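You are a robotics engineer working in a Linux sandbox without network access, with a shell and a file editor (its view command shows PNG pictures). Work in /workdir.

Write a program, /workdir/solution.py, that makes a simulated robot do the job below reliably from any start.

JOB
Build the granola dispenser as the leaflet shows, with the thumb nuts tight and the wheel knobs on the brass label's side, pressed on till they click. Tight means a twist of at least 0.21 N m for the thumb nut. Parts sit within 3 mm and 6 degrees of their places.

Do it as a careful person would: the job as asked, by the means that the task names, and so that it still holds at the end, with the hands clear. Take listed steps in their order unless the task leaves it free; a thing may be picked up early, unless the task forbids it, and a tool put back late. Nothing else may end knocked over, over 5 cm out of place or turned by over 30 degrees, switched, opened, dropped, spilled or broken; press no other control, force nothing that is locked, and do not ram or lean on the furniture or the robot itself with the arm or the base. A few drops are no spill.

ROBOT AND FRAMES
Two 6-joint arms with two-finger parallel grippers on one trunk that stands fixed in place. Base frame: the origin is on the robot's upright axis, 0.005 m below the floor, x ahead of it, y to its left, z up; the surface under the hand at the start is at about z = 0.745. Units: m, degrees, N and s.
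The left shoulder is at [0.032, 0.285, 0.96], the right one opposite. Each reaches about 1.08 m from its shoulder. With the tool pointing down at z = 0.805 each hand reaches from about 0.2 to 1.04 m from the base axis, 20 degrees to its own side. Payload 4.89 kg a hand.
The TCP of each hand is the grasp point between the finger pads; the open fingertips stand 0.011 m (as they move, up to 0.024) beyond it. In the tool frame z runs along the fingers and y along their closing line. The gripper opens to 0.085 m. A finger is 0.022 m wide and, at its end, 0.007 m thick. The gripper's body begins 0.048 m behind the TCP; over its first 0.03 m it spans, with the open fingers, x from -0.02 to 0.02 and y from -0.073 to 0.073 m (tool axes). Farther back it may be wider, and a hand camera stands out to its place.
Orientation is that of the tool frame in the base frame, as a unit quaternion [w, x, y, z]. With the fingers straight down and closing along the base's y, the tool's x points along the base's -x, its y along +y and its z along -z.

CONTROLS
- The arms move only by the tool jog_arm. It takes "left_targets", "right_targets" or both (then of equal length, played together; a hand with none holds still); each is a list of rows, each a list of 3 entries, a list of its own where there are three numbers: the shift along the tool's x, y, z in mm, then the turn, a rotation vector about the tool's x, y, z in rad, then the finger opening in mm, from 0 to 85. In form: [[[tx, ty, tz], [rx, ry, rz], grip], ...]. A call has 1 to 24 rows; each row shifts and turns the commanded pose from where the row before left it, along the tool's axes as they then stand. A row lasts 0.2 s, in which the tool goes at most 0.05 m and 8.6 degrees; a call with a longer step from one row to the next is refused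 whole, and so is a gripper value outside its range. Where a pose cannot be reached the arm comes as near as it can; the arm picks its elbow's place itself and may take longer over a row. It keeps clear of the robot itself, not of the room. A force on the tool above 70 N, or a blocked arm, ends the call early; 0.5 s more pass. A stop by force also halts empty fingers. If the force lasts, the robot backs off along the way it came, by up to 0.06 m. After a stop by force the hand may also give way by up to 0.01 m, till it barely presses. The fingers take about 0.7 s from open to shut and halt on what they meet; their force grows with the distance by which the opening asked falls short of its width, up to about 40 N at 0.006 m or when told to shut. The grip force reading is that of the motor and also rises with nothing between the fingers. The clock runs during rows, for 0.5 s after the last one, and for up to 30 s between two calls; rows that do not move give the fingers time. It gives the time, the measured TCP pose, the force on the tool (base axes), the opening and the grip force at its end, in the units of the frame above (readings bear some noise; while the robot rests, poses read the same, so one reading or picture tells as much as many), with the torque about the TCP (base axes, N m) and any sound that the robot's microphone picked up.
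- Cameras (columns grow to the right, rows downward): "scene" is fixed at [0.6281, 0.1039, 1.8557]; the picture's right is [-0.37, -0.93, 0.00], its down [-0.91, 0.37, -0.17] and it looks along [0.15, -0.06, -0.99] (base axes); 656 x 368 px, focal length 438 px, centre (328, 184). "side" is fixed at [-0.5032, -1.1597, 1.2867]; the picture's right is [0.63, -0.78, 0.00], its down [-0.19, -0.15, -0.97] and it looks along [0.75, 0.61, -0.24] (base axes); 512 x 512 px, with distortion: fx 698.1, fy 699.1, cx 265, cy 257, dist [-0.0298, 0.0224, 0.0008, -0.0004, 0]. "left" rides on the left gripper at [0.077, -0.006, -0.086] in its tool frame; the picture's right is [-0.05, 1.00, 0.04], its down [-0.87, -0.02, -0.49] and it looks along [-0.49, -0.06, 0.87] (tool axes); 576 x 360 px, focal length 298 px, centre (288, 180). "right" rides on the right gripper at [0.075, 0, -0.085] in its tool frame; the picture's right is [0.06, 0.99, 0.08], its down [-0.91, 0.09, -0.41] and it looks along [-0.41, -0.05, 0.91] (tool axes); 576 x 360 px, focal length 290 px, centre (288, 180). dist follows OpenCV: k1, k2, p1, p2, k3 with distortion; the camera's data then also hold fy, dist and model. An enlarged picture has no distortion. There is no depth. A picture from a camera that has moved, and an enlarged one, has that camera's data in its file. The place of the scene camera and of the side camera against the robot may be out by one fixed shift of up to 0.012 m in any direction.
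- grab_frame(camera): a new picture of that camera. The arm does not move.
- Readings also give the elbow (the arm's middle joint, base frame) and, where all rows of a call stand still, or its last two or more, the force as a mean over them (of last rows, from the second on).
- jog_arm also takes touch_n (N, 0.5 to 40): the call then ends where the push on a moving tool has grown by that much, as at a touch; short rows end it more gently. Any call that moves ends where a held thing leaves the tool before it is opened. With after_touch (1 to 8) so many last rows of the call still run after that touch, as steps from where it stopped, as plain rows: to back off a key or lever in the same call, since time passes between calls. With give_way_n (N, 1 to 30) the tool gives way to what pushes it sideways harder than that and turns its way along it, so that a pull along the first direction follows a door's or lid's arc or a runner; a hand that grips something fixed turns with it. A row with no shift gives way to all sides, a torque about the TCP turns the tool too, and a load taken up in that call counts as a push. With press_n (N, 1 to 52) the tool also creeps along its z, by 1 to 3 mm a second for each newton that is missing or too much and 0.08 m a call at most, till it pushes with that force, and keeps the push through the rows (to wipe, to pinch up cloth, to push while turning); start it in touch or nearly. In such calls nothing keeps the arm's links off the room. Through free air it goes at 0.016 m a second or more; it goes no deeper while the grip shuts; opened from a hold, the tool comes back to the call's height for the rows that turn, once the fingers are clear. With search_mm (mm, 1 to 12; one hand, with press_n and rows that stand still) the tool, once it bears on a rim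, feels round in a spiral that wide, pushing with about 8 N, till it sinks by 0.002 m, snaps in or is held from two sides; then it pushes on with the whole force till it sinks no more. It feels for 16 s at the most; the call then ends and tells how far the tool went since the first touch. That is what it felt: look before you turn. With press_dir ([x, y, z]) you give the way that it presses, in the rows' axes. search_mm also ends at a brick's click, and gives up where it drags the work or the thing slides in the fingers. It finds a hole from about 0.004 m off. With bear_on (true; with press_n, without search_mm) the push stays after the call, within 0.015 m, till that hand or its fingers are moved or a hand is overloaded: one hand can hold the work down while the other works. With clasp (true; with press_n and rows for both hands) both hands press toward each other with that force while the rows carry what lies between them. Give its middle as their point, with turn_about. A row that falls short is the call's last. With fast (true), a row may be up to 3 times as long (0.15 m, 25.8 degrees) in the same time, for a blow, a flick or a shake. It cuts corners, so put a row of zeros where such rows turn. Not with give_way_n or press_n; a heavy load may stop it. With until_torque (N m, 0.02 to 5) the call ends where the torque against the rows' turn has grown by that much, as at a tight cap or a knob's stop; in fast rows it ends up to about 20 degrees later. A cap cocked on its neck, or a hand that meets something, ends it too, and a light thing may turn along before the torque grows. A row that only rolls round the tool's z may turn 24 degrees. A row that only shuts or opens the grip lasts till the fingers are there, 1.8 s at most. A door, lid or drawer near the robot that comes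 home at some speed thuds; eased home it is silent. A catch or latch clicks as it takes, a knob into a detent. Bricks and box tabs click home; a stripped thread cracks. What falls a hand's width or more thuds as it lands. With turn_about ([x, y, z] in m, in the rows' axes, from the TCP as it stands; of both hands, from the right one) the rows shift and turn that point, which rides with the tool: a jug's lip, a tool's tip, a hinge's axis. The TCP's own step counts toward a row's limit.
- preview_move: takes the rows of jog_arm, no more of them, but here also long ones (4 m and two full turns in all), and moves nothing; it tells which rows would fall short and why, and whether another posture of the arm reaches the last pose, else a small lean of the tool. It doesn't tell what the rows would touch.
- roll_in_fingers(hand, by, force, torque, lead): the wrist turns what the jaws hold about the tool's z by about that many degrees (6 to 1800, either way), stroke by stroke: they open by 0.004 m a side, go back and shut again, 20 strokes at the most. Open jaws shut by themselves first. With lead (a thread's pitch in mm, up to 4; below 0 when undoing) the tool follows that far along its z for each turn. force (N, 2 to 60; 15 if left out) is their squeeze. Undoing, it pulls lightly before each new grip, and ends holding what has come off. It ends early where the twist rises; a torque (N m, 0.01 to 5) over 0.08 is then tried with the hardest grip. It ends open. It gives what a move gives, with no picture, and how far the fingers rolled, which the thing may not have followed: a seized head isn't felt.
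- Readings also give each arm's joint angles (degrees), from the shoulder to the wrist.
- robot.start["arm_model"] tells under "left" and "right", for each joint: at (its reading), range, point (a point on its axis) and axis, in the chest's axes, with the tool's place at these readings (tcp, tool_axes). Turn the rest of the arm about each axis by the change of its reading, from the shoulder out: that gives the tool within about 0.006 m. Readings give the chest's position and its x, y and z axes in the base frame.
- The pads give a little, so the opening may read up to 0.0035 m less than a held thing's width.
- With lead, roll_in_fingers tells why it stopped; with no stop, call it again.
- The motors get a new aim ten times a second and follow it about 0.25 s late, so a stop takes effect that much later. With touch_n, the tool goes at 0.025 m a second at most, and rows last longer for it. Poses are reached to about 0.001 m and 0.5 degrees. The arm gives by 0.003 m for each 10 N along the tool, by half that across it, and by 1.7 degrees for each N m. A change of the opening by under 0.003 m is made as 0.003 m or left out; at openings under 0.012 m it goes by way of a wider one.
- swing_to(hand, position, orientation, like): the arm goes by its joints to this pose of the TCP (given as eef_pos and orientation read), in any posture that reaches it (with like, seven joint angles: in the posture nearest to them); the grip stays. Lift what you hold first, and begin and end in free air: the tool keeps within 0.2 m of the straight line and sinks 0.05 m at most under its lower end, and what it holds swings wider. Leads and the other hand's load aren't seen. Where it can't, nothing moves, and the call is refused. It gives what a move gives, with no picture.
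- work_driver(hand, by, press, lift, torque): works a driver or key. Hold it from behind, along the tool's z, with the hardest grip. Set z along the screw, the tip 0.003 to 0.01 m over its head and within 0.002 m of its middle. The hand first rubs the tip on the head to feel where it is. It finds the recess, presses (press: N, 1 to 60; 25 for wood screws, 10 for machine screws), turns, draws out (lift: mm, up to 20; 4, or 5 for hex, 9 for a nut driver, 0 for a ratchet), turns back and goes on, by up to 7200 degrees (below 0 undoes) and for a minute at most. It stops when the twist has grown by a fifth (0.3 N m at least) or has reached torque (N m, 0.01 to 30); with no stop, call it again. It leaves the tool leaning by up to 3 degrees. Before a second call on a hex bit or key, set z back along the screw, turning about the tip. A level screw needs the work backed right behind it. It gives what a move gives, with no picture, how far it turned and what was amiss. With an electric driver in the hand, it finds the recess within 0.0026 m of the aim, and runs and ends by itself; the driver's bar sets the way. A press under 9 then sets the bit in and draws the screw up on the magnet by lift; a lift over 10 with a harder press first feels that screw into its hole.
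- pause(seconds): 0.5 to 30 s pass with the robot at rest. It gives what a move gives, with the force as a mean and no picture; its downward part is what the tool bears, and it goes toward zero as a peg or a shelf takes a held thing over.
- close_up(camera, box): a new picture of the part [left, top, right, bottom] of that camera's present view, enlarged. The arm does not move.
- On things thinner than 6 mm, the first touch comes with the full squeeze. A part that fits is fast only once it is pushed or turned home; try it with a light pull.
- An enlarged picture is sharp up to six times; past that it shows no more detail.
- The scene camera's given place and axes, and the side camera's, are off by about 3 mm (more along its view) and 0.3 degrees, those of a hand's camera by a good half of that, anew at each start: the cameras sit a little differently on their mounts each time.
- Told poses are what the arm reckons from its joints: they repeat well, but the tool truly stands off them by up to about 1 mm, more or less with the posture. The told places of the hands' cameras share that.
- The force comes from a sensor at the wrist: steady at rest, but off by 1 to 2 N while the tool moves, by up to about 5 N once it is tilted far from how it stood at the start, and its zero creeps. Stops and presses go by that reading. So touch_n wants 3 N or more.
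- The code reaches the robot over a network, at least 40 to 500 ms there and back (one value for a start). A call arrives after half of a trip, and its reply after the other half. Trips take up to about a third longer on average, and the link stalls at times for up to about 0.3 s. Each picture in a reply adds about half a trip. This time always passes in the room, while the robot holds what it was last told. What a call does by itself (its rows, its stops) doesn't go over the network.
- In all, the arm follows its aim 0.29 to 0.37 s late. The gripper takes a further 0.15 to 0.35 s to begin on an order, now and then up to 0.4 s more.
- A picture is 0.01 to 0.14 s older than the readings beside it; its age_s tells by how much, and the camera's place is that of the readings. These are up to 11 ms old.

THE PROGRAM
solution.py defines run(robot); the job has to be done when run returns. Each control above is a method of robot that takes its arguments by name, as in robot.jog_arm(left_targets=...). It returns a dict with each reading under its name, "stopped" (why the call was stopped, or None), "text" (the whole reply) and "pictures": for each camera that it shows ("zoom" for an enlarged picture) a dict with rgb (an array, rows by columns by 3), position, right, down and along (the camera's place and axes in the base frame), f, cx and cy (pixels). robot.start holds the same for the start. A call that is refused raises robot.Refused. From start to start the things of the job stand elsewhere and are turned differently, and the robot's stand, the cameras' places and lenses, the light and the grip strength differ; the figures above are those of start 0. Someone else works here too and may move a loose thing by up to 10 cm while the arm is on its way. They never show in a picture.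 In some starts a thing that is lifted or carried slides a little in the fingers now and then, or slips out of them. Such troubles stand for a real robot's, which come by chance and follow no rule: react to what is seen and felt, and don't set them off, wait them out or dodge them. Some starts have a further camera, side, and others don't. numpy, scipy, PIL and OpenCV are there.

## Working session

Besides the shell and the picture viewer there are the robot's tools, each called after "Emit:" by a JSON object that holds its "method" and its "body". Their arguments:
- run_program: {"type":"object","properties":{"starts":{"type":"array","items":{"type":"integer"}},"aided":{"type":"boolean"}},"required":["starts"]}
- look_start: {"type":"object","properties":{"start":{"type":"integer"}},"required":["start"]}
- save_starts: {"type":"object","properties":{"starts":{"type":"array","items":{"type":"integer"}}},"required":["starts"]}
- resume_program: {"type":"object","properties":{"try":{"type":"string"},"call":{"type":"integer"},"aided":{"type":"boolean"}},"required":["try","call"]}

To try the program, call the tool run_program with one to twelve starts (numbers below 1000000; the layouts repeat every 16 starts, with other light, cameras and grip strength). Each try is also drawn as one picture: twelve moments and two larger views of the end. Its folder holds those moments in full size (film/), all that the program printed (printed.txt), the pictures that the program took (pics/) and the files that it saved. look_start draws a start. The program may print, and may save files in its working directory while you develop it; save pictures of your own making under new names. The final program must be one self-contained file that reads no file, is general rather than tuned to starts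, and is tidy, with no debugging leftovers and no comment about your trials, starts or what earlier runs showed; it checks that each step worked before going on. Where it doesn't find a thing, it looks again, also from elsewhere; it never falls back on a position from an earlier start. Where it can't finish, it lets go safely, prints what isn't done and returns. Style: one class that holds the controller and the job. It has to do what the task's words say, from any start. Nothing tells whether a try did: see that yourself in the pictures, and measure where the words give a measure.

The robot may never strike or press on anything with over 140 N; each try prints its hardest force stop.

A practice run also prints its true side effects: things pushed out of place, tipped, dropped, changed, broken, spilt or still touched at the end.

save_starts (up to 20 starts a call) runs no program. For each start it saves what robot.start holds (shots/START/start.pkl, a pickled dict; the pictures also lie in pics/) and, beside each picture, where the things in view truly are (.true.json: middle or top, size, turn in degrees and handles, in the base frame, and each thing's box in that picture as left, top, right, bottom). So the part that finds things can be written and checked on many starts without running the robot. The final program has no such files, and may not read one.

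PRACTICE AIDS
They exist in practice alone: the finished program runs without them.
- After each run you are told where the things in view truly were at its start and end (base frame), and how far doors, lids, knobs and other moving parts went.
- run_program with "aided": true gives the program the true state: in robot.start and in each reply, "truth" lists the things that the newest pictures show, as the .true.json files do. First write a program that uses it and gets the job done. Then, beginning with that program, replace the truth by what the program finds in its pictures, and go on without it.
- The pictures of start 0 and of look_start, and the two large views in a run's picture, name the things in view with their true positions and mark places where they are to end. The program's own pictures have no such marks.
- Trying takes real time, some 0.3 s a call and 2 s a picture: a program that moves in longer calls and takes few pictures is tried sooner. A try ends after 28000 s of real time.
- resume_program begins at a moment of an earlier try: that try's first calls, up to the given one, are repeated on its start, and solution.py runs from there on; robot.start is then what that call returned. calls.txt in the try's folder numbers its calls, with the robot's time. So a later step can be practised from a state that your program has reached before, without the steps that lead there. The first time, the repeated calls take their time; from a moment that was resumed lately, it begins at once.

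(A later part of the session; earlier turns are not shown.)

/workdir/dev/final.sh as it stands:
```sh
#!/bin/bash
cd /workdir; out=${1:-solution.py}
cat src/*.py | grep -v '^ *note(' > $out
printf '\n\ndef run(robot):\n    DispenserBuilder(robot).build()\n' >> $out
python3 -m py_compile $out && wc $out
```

```bash
cd /workdir && cat src/00_head.py src/03_arm.py
```

```text
"""Builds the granola dispenser with two arms.

The scene camera finds the parts roughly. The hands' cameras, calibrated on the finger pads, fit a
drawing of each part to its edges for the exact pose: on the table, in the fingers and in its place.
A model of the arms picks the hand, the grip and the way. A part that is moved or slips out is looked
for anew, and the step is begun again.

Poses are 4 x 4 matrices in the base frame; lengths are in metres, except in the drawings (mm).
"""
import itertools
from types import SimpleNamespace

import cv2
import numpy as np
from scipy.spatial import ConvexHull
from scipy.spatial.distance import cdist
from scipy.spatial.transform import Rotation

MM = 0.001
HANDS = ("left", "right")
SIDE = {"left": 1.0, "right": -1.0}
UP = np.array([0.0, 0.0, 1.0])


# ---------------------------------------------------------------------------------- geometry

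def shift(x=0.0, y=0.0, z=0.0):
    pose = np.eye(4)
    pose[:3, 3] = x, y, z
    return pose


def turn(axis, degrees):
    i, j = {"x": (1, 2), "y": (2, 0), "z": (0, 1)}[axis]
    pose = np.eye(4)
    pose[i, i] = pose[j, j] = np.cos(np.radians(degrees))
    pose[j, i] = np.sin(np.radians(degrees))
    pose[i, j] = -pose[j, i]
    return pose


def nudge(six):
    """The pose made of a shift and a rotation vector."""
    pose = shift(*six[:3])
    pose[:3, :3] = cv2.Rodrigues(np.array(six[3:6], float))[0]
    return pose


def inv(pose):
    return np.linalg.inv(pose)


def about(frame, move):
    """A move that is given in a frame, as seen from outside that frame."""
    return frame @ move @ inv(frame)


def carry(pose, points):
    return points @ pose[:3, :3].T + pose[:3, 3]


def unit(vectors):
    return vectors / (np.linalg.norm(vectors, axis=-1, keepdims=True) + 1e-12)


def heading(vector):
    return np.degrees(np.arctan2(vector[1], vector[0]))


def angle_between(a, b):
    return np.degrees(np.arccos(np.clip(unit(a) @ unit(b), -1, 1)))


def rotvec(pose):
    return Rotation.from_matrix(pose[:3, :3]).as_rotvec()


def gap(a, b):
    """How far two poses lie apart, in metres and in degrees."""
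    return np.linalg.norm(a[:3, 3] - b[:3, 3]), np.degrees(np.linalg.norm(rotvec(inv(a) @ b)))


def best_of(fits):
    """Of results that each end with their merit, the one with the most."""
    return max(fits, key=lambda fit: fit[-1])


# ------------------------------------------------------------------------------------ solids
# A shape is a list of boxes and rods; one marked "cut" is taken out of those before it.

def box(length, width, bottom, top, x=0.0, y=0.0, cut=False, frame=np.eye(4), rod=False, seen=True):
    pose = frame @ shift(x * MM, y * MM, (bottom + top) / 2 * MM)
    half = np.array([length, width, top - bottom]) / 2 * MM
    return SimpleNamespace(pose=pose, back=inv(pose), half=half, cut=cut, rod=rod, seen=seen)


def rod(diameter, bottom, top, **more):
    return box(diameter, diameter, bottom, top, rod=True, **more)


def beyond(solid, points):
    """How far points lie beyond each pair of a solid's faces; all below zero means inside."""
    local = np.abs(carry(solid.back, points))
    if solid.rod:
        return np.stack([np.hypot(local[..., 0], local[..., 1]), local[..., 2]], -1) - solid.half[1:]
    return local - solid.half


def inside(shape, points):
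    filled = np.zeros(points.shape[:-1], bool)
    for solid in shape:
        filled[beyond(solid, points).max(-1) < 0] = not solid.cut
    return filled


def distance_to(shape, points):
    """Distance of points from a shape, with its hollows counted as filled."""
    nearest = np.full(points.shape[:-1], np.inf)
    for solid in shape:
        if not solid.cut:
            over = beyond(solid, points)
            nearest = np.minimum(nearest, np.linalg.norm(np.maximum(over, 0), axis=-1) + np.minimum(over.max(-1), 0))
    return nearest


def hides(shape, points, eye):
    """Which points the shape hides from the eye."""
    spans = []
    for solid in shape:
        start = carry(solid.back, points)
        way = unit(carry(solid.back, eye) - start) + 1e-9
        ends = np.stack([(-solid.half - start) / way, (solid.half - start) / way])
        enter, leave = ends.min(0).max(1), ends.max(0).min(1)
        if solid.rod:
            a = (way[:, :2] ** 2).sum(1)
            b = (way[:, :2] * start[:, :2]).sum(1)
            root = np.sqrt(np.maximum(b * b - a * ((start[:, :2] ** 2).sum(1) - solid.half[0] ** 2), 0))
            enter, leave = np.maximum(enter, (-b - root) / a), np.minimum(leave, (-b + root) / a)
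        spans.append((enter, leave))
    probes = np.maximum(np.concatenate(spans), 0) + 0.4 * MM
    filled = np.zeros(probes.shape, bool)
    for solid, (enter, leave) in zip(shape, spans):
        filled[(probes > enter) & (probes < leave)] = not solid.cut
    return (filled & (probes < np.linalg.norm(eye - points, axis=1))).any(0)


def creases(shape, spacing):
    """Points along a shape's edges, and the edges' directions there."""
    rows = []
    for solid in (solid for solid in shape if solid.seen):
        local = []
        if solid.rod:
            count = max(24, int(2 * np.pi * solid.half[0] / spacing))
            for angle, end in itertools.product(np.arange(count) * 2 * np.pi / count, (-1, 1)):
                out = np.array([np.cos(angle), np.sin(angle), 0])
                local.append(((out + end * UP) * solid.half, np.cross(UP, out), out))
        else:
            for axis, a, b in itertools.product(range(3), (-1, 1), (-1, 1)):
                along, first, second = np.roll(np.eye(3), -axis, 0)
                count = int(2 * solid.half[axis] / spacing)
                for part in (np.arange(count) + 0.5) / max(count, 1) * 2 - 1:
                    local.append(((part * along + a * first + b * second) * solid.half, along, first))
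        placed = np.array(local) @ solid.pose[:3, :3].T
        placed[:, 0] += solid.pose[:3, 3]
        rows.append(placed)
    points, along, first = np.concatenate(rows).transpose(1, 0, 2)
    second = np.cross(along, first)
    around = sum(inside(shape, points + 0.1 * MM * (a * first + b * second)).astype(int)
                 for a, b in itertools.product((-1, 1), repeat=2))
    return points[around % 2 == 1], along[around % 2 == 1]


def flanks(shape, eye, spacing):
    """Points along the outlines of a shape's rods as the eye sees them, and their directions."""
    points, along = [np.zeros((0, 3))], [np.zeros((0, 3))]
    for solid in shape:
        local = carry(solid.back, eye)
        if solid.rod and solid.seen and not solid.cut and np.hypot(*local[:2]) > 3 * solid.half[0]:
            heights = np.arange(spacing / 2 - solid.half[2], solid.half[2], spacing)
            for side in (-1, 1):
                angle = np.arctan2(local[1], local[0]) + side * np.arccos(solid.half[0] / np.hypot(*local[:2]))
                rim = solid.half[0] * np.array([np.cos(angle), np.sin(angle), 0])
                points.append(carry(solid.pose, rim + heights[:, None] * UP))
                along.append(np.tile(solid.pose[:3, 2], (len(heights), 1)))
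    return np.concatenate(points), np.concatenate(along)


# --------------------------------------------------------------------------------------- arm
# Joint angles are in degrees, from the shoulder to the wrist, without the reading that is always 0.

SHOULDER = {hand: np.array([0.06, 0.42 * SIDE[hand], 0.96]) for hand in HANDS}
UPPER_ARM, FOREARM, WRIST_ASIDE, WRIST_AHEAD, HAND_LENGTH = 0.425, 0.392, 0.134, 0.1, 0.242
JOINT_RANGE = np.array([(-120, 120), (-45, 108), (12, 155), (-60, 268), (25, 155), (-170, 170)])
DOWN = turn("y", 180)
REST = {hand: shift(0.27, 0.74 * SIDE[hand], 1.08) @ turn("z", 60 * SIDE[hand]) @ DOWN for hand in HANDS}
PAD = np.array([(x, 0, -z) for x in range(-11, 12) for z in range(38)]) * MM  # a pad's face, from its tip
APPROACH = 0.08  # the hand comes in along its axis from this far
STANDOFF = 0.025  # a part is brought this near to the mouth of its seat, and then goes straight
EASY_REACH, BEARABLE = 0.87, 0.015  # from the shoulder, with the fingers straight down; and how far past that will do
WIDE_OPEN, SLACK = 0.085, 0.014  # the fingers' widest opening; and how much wider than a part they open


def arm_frames(hand, joints):
    """Frames at the elbow, at the forearm's end, at the wrist's middle and at the TCP."""
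    side = SIDE[hand]
    elbow = shift(*SHOULDER[hand]) @ turn("z", -side * joints[0]) @ turn("y", joints[1]) @ shift(z=UPPER_ARM)
    fore = elbow @ turn("y", joints[2]) @ shift(z=FOREARM) @ turn("y", -joints[3])
    wrist = fore @ shift(WRIST_AHEAD, -side * WRIST_ASIDE) @ turn("x", side * (joints[4] - 90))
    return elbow, fore, wrist, wrist @ turn("z", side * joints[5]) @ shift(z=-HAND_LENGTH) @ DOWN


def in_range(joints):
    return ((joints > JOINT_RANGE[:, 0]) & (joints < JOINT_RANGE[:, 1])).all()


def arm_joints(hand, pose):
    """The joint angles for a tool pose with the elbow up, or None if it is out of reach."""
    side, along = SIDE[hand], pose[:3, 2]
    wrist = pose[:3, 3] - HAND_LENGTH * along - SHOULDER[hand]
    if np.hypot(*wrist[:2]) < 0.25:
        return None
    bearing = np.arctan2(wrist[1], wrist[0]) + side * np.arcsin(WRIST_ASIDE / np.hypot(*wrist[:2]))
    out, across = np.array([np.cos(bearing), np.sin(bearing), 0]), np.array([-np.sin(bearing), np.cos(bearing), 0])
    pitch = np.arctan2(along @ out, -along[2])
    ahead = np.cos(pitch) * out + np.sin(pitch) * UP
    reach, height = wrist @ out - WRIST_AHEAD * np.cos(pitch), wrist[2] - WRIST_AHEAD * np.sin(pitch)
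    bend = (reach ** 2 + height ** 2 - UPPER_ARM ** 2 - FOREARM ** 2) / (2 * UPPER_ARM * FOREARM)
    if abs(bend) > 1:
        return None
    elbow = np.arccos(bend)
    lift = np.arctan2(reach, height) - np.arctan2(FOREARM * np.sin(elbow), UPPER_ARM + FOREARM * bend)
    roll = np.arctan2(-pose[:3, 1] @ ahead, -pose[:3, 0] @ ahead)
    joints = np.degrees([-side * bearing, lift, elbow, lift + elbow + pitch,
                         np.pi / 2 + side * np.arcsin(np.clip(along @ across, -1, 1)), side * roll])
    return joints if in_range(joints) else None


def fingertip(opening):
    """How far the fingertips stand beyond the TCP: they swing forward as they shut."""
    return np.sqrt(0.057 ** 2 - (opening / 2 - 0.006) ** 2) - 0.0328


def finger_balls(opening):
    """Balls (x, y, z, radius in the tool frame) that fill the fingers."""
    tip = fingertip(opening)
    # Each row: distance from the tip, from the pad's face and from the finger's middle plane; radius.
    rows = np.array([(3, 3.5, 8, 3.8), (3, 3.5, 2.5, 3.8), (12, 6.5, 5, 7), (21, 6.5, 5, 7), (31, 6.5, 5, 7),
                     (45, 10, 6, 11), (50, 24, 6, 11), (66, 20, 6, 16)]) * MM
    return np.array([(a * x, b * (opening / 2 + y), tip - back, radius)
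                     for back, y, x, radius in rows for a in (-1, 1) for b in (-1, 1)])


def finger_screen(opening):
    """The fingers as solids in the tool frame, somewhat enlarged, for what they hide from the hand's camera."""
    tip, face = fingertip(opening) / MM, opening / 2 / MM
    return [box(42, 150, -100, -46)] + [solid for side in (-1, 1) for solid in (
        box(25, 17, tip - 40, tip + 1.5, y=side * (face + 7)), box(32, 40, tip - 62, tip - 36, y=side * (face + 15)))]


# Gripper body, camera and wrist, with some room to spare.
HAND_BALLS = MM * np.array([(0, y, -68, 21) for y in (-54, -28, 28, 54)] + [(0, y, -60, 13) for y in (-12, 12)]
                           + [(0, 0, -z, 47) for z in (118, 150, 185)] + [(0, 0, -225, 56), (0, 0, -262, 56)]
                           + [(81, 0, -98, 29), (56, 0, -114, 18), (-43, 0, -99, 28)])


def arm_balls(hand, joints, opening):
    """Balls in the base frame that fill an arm, the fingers first."""
    elbow, fore, _, tool = arm_frames(hand, joints)
    balls = np.concatenate([finger_balls(opening), HAND_BALLS])
    balls[:, :3] = carry(tool, balls[:, :3])
    aside = -SIDE[hand] * WRIST_ASIDE * fore[:3, 1]
    links = [fore[:3, 3] + part * aside for part in (0, 0.5, 1)] + [fore[:3, 3] + aside + 0.05 * fore[:3, 0]]
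    links += list(np.linspace(fore[:3, 3], elbow[:3, 3], 7)[1:])
    return np.concatenate([balls, np.c_[links, np.full(len(links), 0.058)]])
```

```bash
cd /workdir && cat src/20_fit.py src/25_survey.py
```

```text
    # -------------------------------------------------------------------------- fitting edges

    @staticmethod
    def pixels(view, local):
        """Columns and rows of points that are given in the camera's frame."""
        return view.f * local[..., :2] / np.maximum(local[..., 2:], 0.01) + view.centre

    def project(self, view, pose, points):
        """Columns and rows of points that are given in the frame of a pose."""
        return self.pixels(view, carry(inv(view.pose) @ pose, points))

    @staticmethod
    def sample(image, pixels):
        if not len(pixels):
            return np.zeros(pixels.shape[:-1] + image.shape[2:])
        flat = pixels.reshape(len(pixels), -1, 2).astype(np.float32)
        values = cv2.remap(image, flat, None, cv2.INTER_LINEAR, borderMode=cv2.BORDER_REPLICATE)
        return values.reshape(pixels.shape[:-1] + image.shape[2:])

    def sized(self, pose):
        """The pose of a drawing, with the size that the parts have at this start."""
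        return pose @ np.diag([self.scale, self.scale, self.scale, 1.0])

    def outline(self, view, kind, drawing, screens=(), margin=0.0):
        """The edge points of a part (drawing: its sized pose) that a view shows, and their directions."""
        shape = DRAWINGS[kind]
        eye = view.pose[:3, 3]
        local_eye = carry(inv(drawing), eye)
        points, along = map(np.concatenate, zip(self.edges[kind], flanks(shape, local_eye, 1.5 * MM)))
        world = carry(drawing, points)
        where = self.pixels(view, carry(inv(view.pose), world))
        shown = ((where > 3 - margin) & (where < view.size - 4 + margin)).all(1)
        shown &= np.abs((unit(points - local_eye) * along).sum(1)) < 0.97
        shown &= ~hides(shape, points, local_eye)
        for screen, pose in list(screens) + view.screens:
            shown &= ~hides(screen, carry(inv(pose), world), carry(inv(pose), eye))
        return points[shown], along[shown]

    def trace(self, view, to_camera, points, along, reach):
        """Looks to both sides of each edge point, by reach pixels, for an edge in the picture."""
        where = self.pixels(view, carry(to_camera, points))
        tangent = unit(self.pixels(view, carry(to_camera, points + MM * along)) - where)
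        normal = tangent[:, ::-1] * [1, -1]
        steps = np.arange(-np.ceil(reach) - 1.5, np.ceil(reach) + 1.6, 0.5)
        grid = (where[:, None, None] + normal[:, None, None] * steps[:, None, None]
                + tangent[:, None, None] * np.arange(-2, 3)[:, None])
        profile = self.sample(view.image, grid).mean(2)
        slope = np.linalg.norm(profile[:, 2:] - profile[:, :-2], axis=2)
        before, here, after = slope[:, :-2], slope[:, 1:-1], slope[:, 2:]
        contrast = here / (profile[:, 2:-2].mean(2) + 40)
        peak = (here >= before) & (here > after) & (contrast > 0.02)
        offset = steps[2:-2] + 0.25 * (after - before) / np.maximum(2 * here - before - after, 1e-6)
        merit = peak * np.sqrt(contrast) * np.exp(-(steps[2:-2] / reach) ** 2)
        best = np.arange(len(points)), merit.argmax(1)
        weight = peak[best] * contrast[best] / (contrast[best] + 0.05)
        return where + normal * np.where(peak[best], offset[best], 0)[:, None], normal, weight

    def fit(self, views, kind, place, spread, screens=(), reaches=(3.0, 1.5, 0.8, 0.5)):
        """Finds the numbers x for which the drawing, at the sized pose place(x), lies on the views' edges.

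        Each number is expected within its spread of zero; reaches are how far (mm) each round looks for edges.
        Gives the numbers and the share of edge points found, in the direction where that is least.
        """
        spread = np.array(spread, float)
        x, share = np.zeros(len(spread)), 0.0
        for reach in reaches:
            traced = []
            for view in views:
                to_camera = inv(view.pose) @ place(x * spread)
                points, along = self.outline(view, kind, place(x * spread), screens)
                if len(points) > 8:
                    span = max(1.5, reach * MM * view.f / np.median(carry(to_camera, points)[:, 2]))
                    found, normal, weight = self.trace(view, to_camera, points, along, span)
                    traced.append((view, points, found, normal, weight, np.full(len(points), span)))
            if not traced:
                break
            normals, weight, span = (np.concatenate([row[i] for row in traced]) for i in (3, 4, 5))

            def misses(values):
                pose = place(values * spread)
                return np.concatenate([((self.project(view, pose, points) - found) * normal).sum(1)
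                                       for view, points, found, normal, _, _ in traced])

            miss = misses(x)
            slopes = np.stack([(misses(x + 1e-3 * step) - miss) / 1e-3 for step in np.eye(len(x))], 1)
            for _ in range(6):
                trust = 0.25 * weight / (1 + (4 * miss / span) ** 2) ** 2
                stiffness = slopes.T @ (slopes * trust[:, None]) + np.eye(len(x))
                step = np.linalg.solve(stiffness, -slopes.T @ (trust * miss) - x)
                x, miss = x + step, miss + slopes @ step
            met = normals[(weight > 0) & (np.abs(miss) < np.maximum(1.0, 0.7 * span))]
            share = np.linalg.eigvals(np.linalg.solve(normals.T @ normals + np.eye(2), met.T @ met)).real.min()
        return x * spread, share

    # ------------------------------------------------------------------------ surveying the table

    def mosaic(self, camera):
        """A camera's whole view, put together from enlarged pictures where it shows the work area."""
        times = 2 if camera in HANDS else 4
        picture = self.call("grab_frame", camera=camera)["pictures"][camera]
        whole = self.view(camera, picture)
        (width, height), tile = whole.size, whole.size // times
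        image = cv2.resize(np.asarray(picture["rgb"], np.float32), None, fx=times, fy=times)
        area = np.mgrid[0.45:1.2:0.02, -0.85:0.85:0.02, self.table:self.table:1j].reshape(3, -1).T
        wanted = (self.pixels(whole, carry(inv(whole.pose), area)) // tile).tolist()
        for column, row in itertools.product(range(times), repeat=2):
            if [column, row] in wanted:
                frame = [int(value) for value in (*tile * (column, row), *tile * (column + 1, row + 1))]
                zoom = self.call("close_up", camera=camera, box=frame)["pictures"]["zoom"]
                image[row * height:(row + 1) * height, column * width:(column + 1) * width] = zoom["rgb"]
        return self.view(camera, dict(picture, rgb=image, **{key: picture[key] * times for key in ("f", "cx", "cy")}))

    @staticmethod
    def flatten(view, frame, size, step):
        """The view as it falls on a frame's x-y plane, with columns along x and rows along y; NaN where it ends."""
        lens = np.array([[view.f, 0, view.centre[0]], [0, view.f, view.centre[1]], [0, 0, 1]])
        plane = (inv(view.pose) @ frame)[:3, [0, 1, 3]] * [step, step, 1]
        return cv2.warpPerspective(view.image, lens @ plane, (round(size[0] / step), round(size[1] / step)),
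                                   flags=cv2.WARP_INVERSE_MAP | cv2.INTER_LINEAR, borderValue=(np.nan,) * 3)

    def level_maps(self, view, height):
        """The edge maps of the work area, in hundredths, for edges at some height over the table."""
        if height not in view.levels:
            flat = self.flatten(view, AREA @ shift(z=self.table + height), AREA_SIZE, CELL / 2)
            view.levels[height] = np.rint(100 * self.edge_maps(flat)[:, ::2, ::2]).astype(np.int8)
        return view.levels[height]

    def candidates(self, view, kind, rest):
        """Scores and poses at which the upper edges of a part, resting in some way, suit a view best."""
        shape, above = DRAWINGS[kind], 100 * rest[2, :3]
        overhead = 0.3 * MM * np.array([(1, 1, 3), (1, -1, 3), (-1, 1, 3), (-1, -1, 3)]) @ rest[:3, :3]
        upper = np.array(self.edges[kind])[:, ~inside(shape, self.edges[kind][0] + overhead[:, None]).any(0)]
        points, along = map(np.concatenate, zip(upper, flanks(shape, above, 1.6 * MM)))
        shown = ~hides(shape, points, above) & (np.abs(along @ rest[2, :3]) < 0.9)
        chosen = np.flatnonzero(shown)[np.linspace(0, shown.sum() - 1, 90).astype(int)]
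        points, along = carry(self.sized(rest), points[chosen]), along[chosen] @ rest[:3, :3].T
        levels, lengthwise = np.round(points[:, 2] / (5 * MM)) * 5 * MM, np.abs(along[:, 0]) > np.abs(along[:, 1])
        rows, columns = self.level_maps(view, levels[0]).shape[1:]
        best, turns = np.zeros((rows, columns), np.float32), np.zeros((rows, columns))
        step = np.degrees(3 * MM / np.abs(points[:, :2]).max())
        for angle in np.arange(0, self.period(kind, rest), step):
            offsets = np.round(carry(turn("z", angle), points)[:, :2] / CELL).astype(int)
            directions = np.round((heading(along.T) + angle) / 22.5).astype(int) % 8
            sums = np.zeros((2, rows + 200, columns + 200), np.int16)
            for (x, y), level, direction, group in zip(100 - offsets, levels, directions, lengthwise):
                sums[int(group), y:y + rows, x:x + columns] += self.level_maps(view, level)[direction]
            score = np.minimum(*sums[:, 100:-100, 100:-100] / np.float32(100 * np.bincount(lengthwise))[:, None, None])
            turns[score > best], best = angle, np.maximum(best, score)
        for _ in range(8):
            _, score, _, (column, row) = cv2.minMaxLoc(best)
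            cv2.circle(best, (column, row), int(0.02 / CELL), 0, -1)
            yield score, AREA @ shift(column * CELL, row * CELL, self.table) @ turn("z", turns[row, column]) @ rest

    def coloured(self, view, kind, pose):
        """How nearly, from 0 to 1, the view shows a part's colour at a pose."""
        half, *ranges = COLOURS[kind]
        points = np.array([(a, b, 1) for a, b in itertools.product((-1, 0, 1), repeat=2) if a or b]) * half * MM
        red, green, blue = np.median(self.sample(view.image, self.project(view, self.sized(pose), points)), 0)
        total = red + green + blue
        values = np.array([(red - blue) / (total + 30), (green - red) / (total + 30), total / 3])
        return np.exp(-(((values - np.clip(values, *zip(*ranges))) / (0.07, 0.07, 40)) ** 2).sum())

    def spot(self, view, kind):
        """The likeliest pose in a view for a part that stands clear of the known things, and how likely it is."""
        found = [(None, 0.0)]
        for score, rough in self.candidates(view, kind, next(self.rests(kind))):
            thing = SimpleNamespace(kind=kind, pose=rough)
            if self.leeway(thing, rough) > -2 * MM and self.unclaimed(thing, rough):
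                screens = self.screens(thing)
                fits = [self.refine([view], kind, rough @ turn("z", flip), (3, 3, 2, 0.05, 0.05, 3), screens,
                                    shift(*rough[:3, 3]), (4, 3, 2, 1.5)) for flip in FLIPS.get(kind, [0])]
                pose, share = self.clearest(view, kind, fits, screens)
                found.append((pose, score * share * self.coloured(view, kind, pose)))
                pose[2, 3] = rough[2, 3]
        return best_of(found)

    def unexplained(self, view):
        """A view without what is unchanged since the survey, and without the known things or their edges."""
        known = np.zeros(view.image.shape[:2], np.uint8)
        for thing in self.standing():
            to_camera = inv(view.pose) @ self.sized(thing.pose)
            if thing.kind in ("base", "bridge", "dish"):
                points = self.outline(view, thing.kind, self.sized(thing.pose))[0]
                known[tuple(self.pixels(view, carry(to_camera, points)).astype(int).T[::-1])] = 1
            elif thing.kind != "leaflet" or view.camera != "scene":
                where = self.pixels(view, carry(to_camera, self.corners[thing.kind]))
                cv2.fillConvexPoly(known, cv2.convexHull(where.astype(np.int32)), 1)
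        blank = cv2.distanceTransform(1 - known, cv2.DIST_L2, 3) < 0.003 * view.f / (view.pose[2, 3] - self.table)
        if view.camera == "scene":
            change = (np.abs(view.image - self.backdrop) / (view.image + self.backdrop + 40)).max(2)
            blank |= cv2.dilate(cv2.blur(change, (15, 15)), np.ones((41, 41))) < 0.06
        image = np.where(blank[..., None], np.float32("nan"), view.image)
        return SimpleNamespace(**vars(view) | dict(image=image, levels={}))

    def likeliest(self, view, kind, found, count):
        """Of scored poses, the few best that lie apart; the part's colour speaks for a pose."""
        chosen = []
        for merit, pose in sorted(((score * max(0.4, self.coloured(view, kind, pose)), pose) for score, pose in found),
                                  key=lambda one: -one[0]):
            apart = all(np.linalg.norm(self.middle(kind, pose) - self.middle(kind, one)) > 0.035 for one in chosen)
            if merit > SPOTTED / 2 and apart:
                note('suspect', round(merit, 2), self.middle(kind, pose))
                chosen.append(pose)
        return chosen[:count]

    def suspects(self, view, thing):
        """The likeliest poses in a view for a part that fell over, or onto something near where it was lost."""
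        kind, rest_of_view, others = thing.kind, self.unexplained(view), self.standing()
        lying = [one for rest in self.rests(kind) for one in self.candidates(rest_of_view, kind, rest)]
        for pose in self.likeliest(view, kind, lying, 3):
            middle = self.middle(kind, pose)
            lifts = np.outer(np.arange(0.15, 0, -0.003), unit(view.pose[:3, 3] - middle))
            balls = np.c_[middle + lifts, np.full(len(lifts), 0.8 * (middle[2] - self.table))]
            borne = (lift for lift, ball in zip(lifts, balls) if self.room_around(ball[None], others) < 0)
            lift = next(borne, np.zeros(3))
            if lift[2] > 0.02:
                yield pose
            yield shift(*lift) @ pose
        bodies = [carry(self.sized(one.pose), self.corners[one.kind]) for one in others if one.kind in GRIPS]
        tops = {round(body[:, 2].max() - self.table, 2) for body in bodies
                if cdist(body[:, :2], [thing.pose[:2, 3]]).min() < 0.1}
        perched = [(score, pose) for top, rest in itertools.product(tops, self.rests(kind))
                   for score, pose in self.candidates(view, kind, shift(z=top) @ rest)
                   if abs(self.leeway(thing, pose)) < 0.008 and self.unclaimed(thing, pose)
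                   and self.in_sight(view.pose, thing, self.middle(kind, pose)[None])]
        yield from self.likeliest(view, kind, perched, 2)

    def unclaimed(self, thing, pose):
        """Whether no other known thing stands where a thing would be at a pose."""
        return all(np.linalg.norm(self.middle(one.kind, one.pose) - self.middle(thing.kind, pose)) > 0.022
                   for one in self.standing(thing) if one.kind == thing.kind or one.kind not in ("base", "dish"))

    def find(self, view, thing):
        """Looks for a lost thing in a view: on the dispenser if it was there, and else anywhere on the table."""
        if thing.kind == "leaflet":
            far_side = shift(1.05, 0.25, self.table)
            thing.pose, share = self.locate(view, "leaflet", far_side, 0.55, 35, height=3, coarse=6)
            thing.lost = share < 0.25
            return
        if thing.side is not None and thing.pose is not None:
            reach, swing, coarse = (0.14, 45, 2.5) if thing.kind == "base" else (0.005, 3, 1.5)
            pose, share = self.locate(view, thing.kind, thing.pose, reach, swing, self.screens(thing), coarse=coarse)
            thing.lost = share < 0.6
            if thing.kind == "base" and not thing.lost:
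                self.follow(pose @ inv(thing.pose))
        if not thing.lost:
            return
        pose, merit = self.spot(view, thing.kind)
        note('spot', thing.kind, round(merit, 2))
        if thing.pose is not None and thing.kind != "base":
            for pose in itertools.chain([pose] * int(merit > SPOTTED), self.suspects(view, thing)):
                suspect = SimpleNamespace(kind=thing.kind, pose=pose)
                if self.examine(suspect):
                    thing.pose, thing.side, thing.lost = suspect.pose, None, False
                    return
        elif merit > SPOTTED:
            if thing.pose is None:
                thing.pose, thing.side = pose, 0 if thing.kind == "base" else None
            else:
                self.follow(pose @ turn("z", 180 * (pose[:3, 0] @ thing.pose[:3, 0] < 0)) @ inv(thing.pose))
            thing.lost = False

    def overviews(self):
        """Views of the table: from the scene camera, and then from the hands' cameras at several places."""
        for hand in HANDS:
            self.park(hand)
        yield self.mosaic("scene")
        for (x, y, lean), hand in itertools.product(OVERVIEWS, HANDS):
            pose = self.viewpoint(hand, np.array([x, y * SIDE[hand], self.table]), 0, lean, 0.5)
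            self.park(self.other(hand))
            if self.free(hand, pose):
                self.travel(hand, pose)
                yield self.mosaic(hand)

    def find_lost(self):
        """Looks for all lost things, from as many places as that takes."""
        for view in self.overviews() if any(thing.lost for thing in self.things) else ():
            for thing in self.things:
                if thing.lost:
                    self.find(view, thing)
            if not any(thing.lost for thing in self.things):
                return
        for thing in self.things:
            if thing.lost:
                raise RuntimeError(f"a {thing.kind} is nowhere to be seen")

    def survey(self):
        """Finds all things, their size and the table's height."""
        for hand in HANDS:
            calibrated = self.calibrate(hand)
            self.park(hand)
            if not calibrated:
                self.calibrate(hand)
        view, merits = self.mosaic("scene"), {}
        self.things, self.backdrop = [], view.image
        for self.scale in (0.935, 0.957, 0.98, 1.0):
            merits[self.scale] = self.spot(view, "bridge")[1]
        self.scale = max(merits, key=merits.get)
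        self.things = [SimpleNamespace(kind=kind, pose=None, side=None, lost=True, in_hand=None, hold=None)
                       for kind in ("leaflet", *COLOURS) for _ in range(1 if kind in SINGLE else 2)]
        for thing in self.things:
            self.find(view, thing)
        self.find_lost()
        bridge = self.loose("bridge")[0]
        self.measure(bridge)
        seen, share = self.locate(view, "bridge", bridge.pose, 0.025, 2, height=10, coarse=2)
        if share > 0.6:
            self.lens_error["scene"] = inv(view.told) @ shift(*(bridge.pose - seen)[:3, 3]) @ view.pose
        note('scene error', pp(self.lens_error["scene"]), self.scale, self.table)
        for thing in self.things:
            thing.pose, thing.lost = (thing.pose, False) if thing is bridge else (None, True)
        self.find_lost()
        outlines = [carry(self.sized(one.pose), self.corners[one.kind]) for one in self.things if one.kind != "leaflet"]
        self.bounds = ConvexHull(np.concatenate(outlines)[:, :2]).equations
        return True

    def label_contrast(self, face):
        """How much brighter the middle of one of the base's long sides is than the rest; None if it can't be seen."""
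        base = self.part("base")
        strip = np.array([(x, -70.2, z) for x in range(-70, 71, 2) for z in (5, 7, 9)]) * MM
        points = carry(self.sized(base.pose @ face), strip)
        for lean, aside, hand in itertools.product((45, 35, 25), (0, 25, -25, 50, -50), sorted(HANDS, key=self.parked)):
            pose = self.viewpoint(hand, points.mean(0), heading((base.pose @ face)[:3, 1]) + aside, lean, 0.28)
            if self.in_sight(pose @ self.mount[hand], base, points) and self.free(hand, pose, 0.03, alone=True):
                self.park(self.other(hand))
                self.travel(hand, pose)
                self.confirm(hand, base, 0.012, 3)
                points = carry(self.sized(base.pose @ face), strip)
                view = self.snap(hand, points)
                red = self.sample(view.image, self.pixels(view, carry(inv(view.pose), points)))[:, 0]
                along = np.abs(strip[:, 0]) / MM
                return np.median(red[along < 38]) / np.median(red[along > 44])
        return None

    def read_label(self):
        """Turns the base's frame so that the brass label lies on its -y side."""
        base = self.part("base")
        near, far = sorted((np.eye(4), turn("z", 180)), key=lambda face: -(base.pose @ face)[0, 1])
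        here = self.label_contrast(near)
        there = self.label_contrast(far) if here is None or here < 1.5 else 1.0
        note('label', here, there)
        if here is None and there is None:
            front = SimpleNamespace(kind="base", pose=base.pose @ near @ self.at(y=-100))
            hider = min(self.movable(), key=lambda thing: gap(thing.pose, front.pose)[0])
            self.move_over(self.detours(hider, reserved=[front]))
            raise RuntimeError("the brass label can't be seen")
        base.pose = base.pose @ (near if (here or 1.3) > (there or 1.3) else far)
        return True
```

```bash
cd /workdir && dev/final.sh && cp solution.py dev/final_064.py && awk 'length>120' solution.py | wc -l; grep -n "note(\|pp(\|open(\|truth\|pickle" solution.py; python3 -m pyflakes solution.py 2>&1 | head
```

```text
  1848  12615 103971 solution.py
0
python3.13: No module named pyflakes
```

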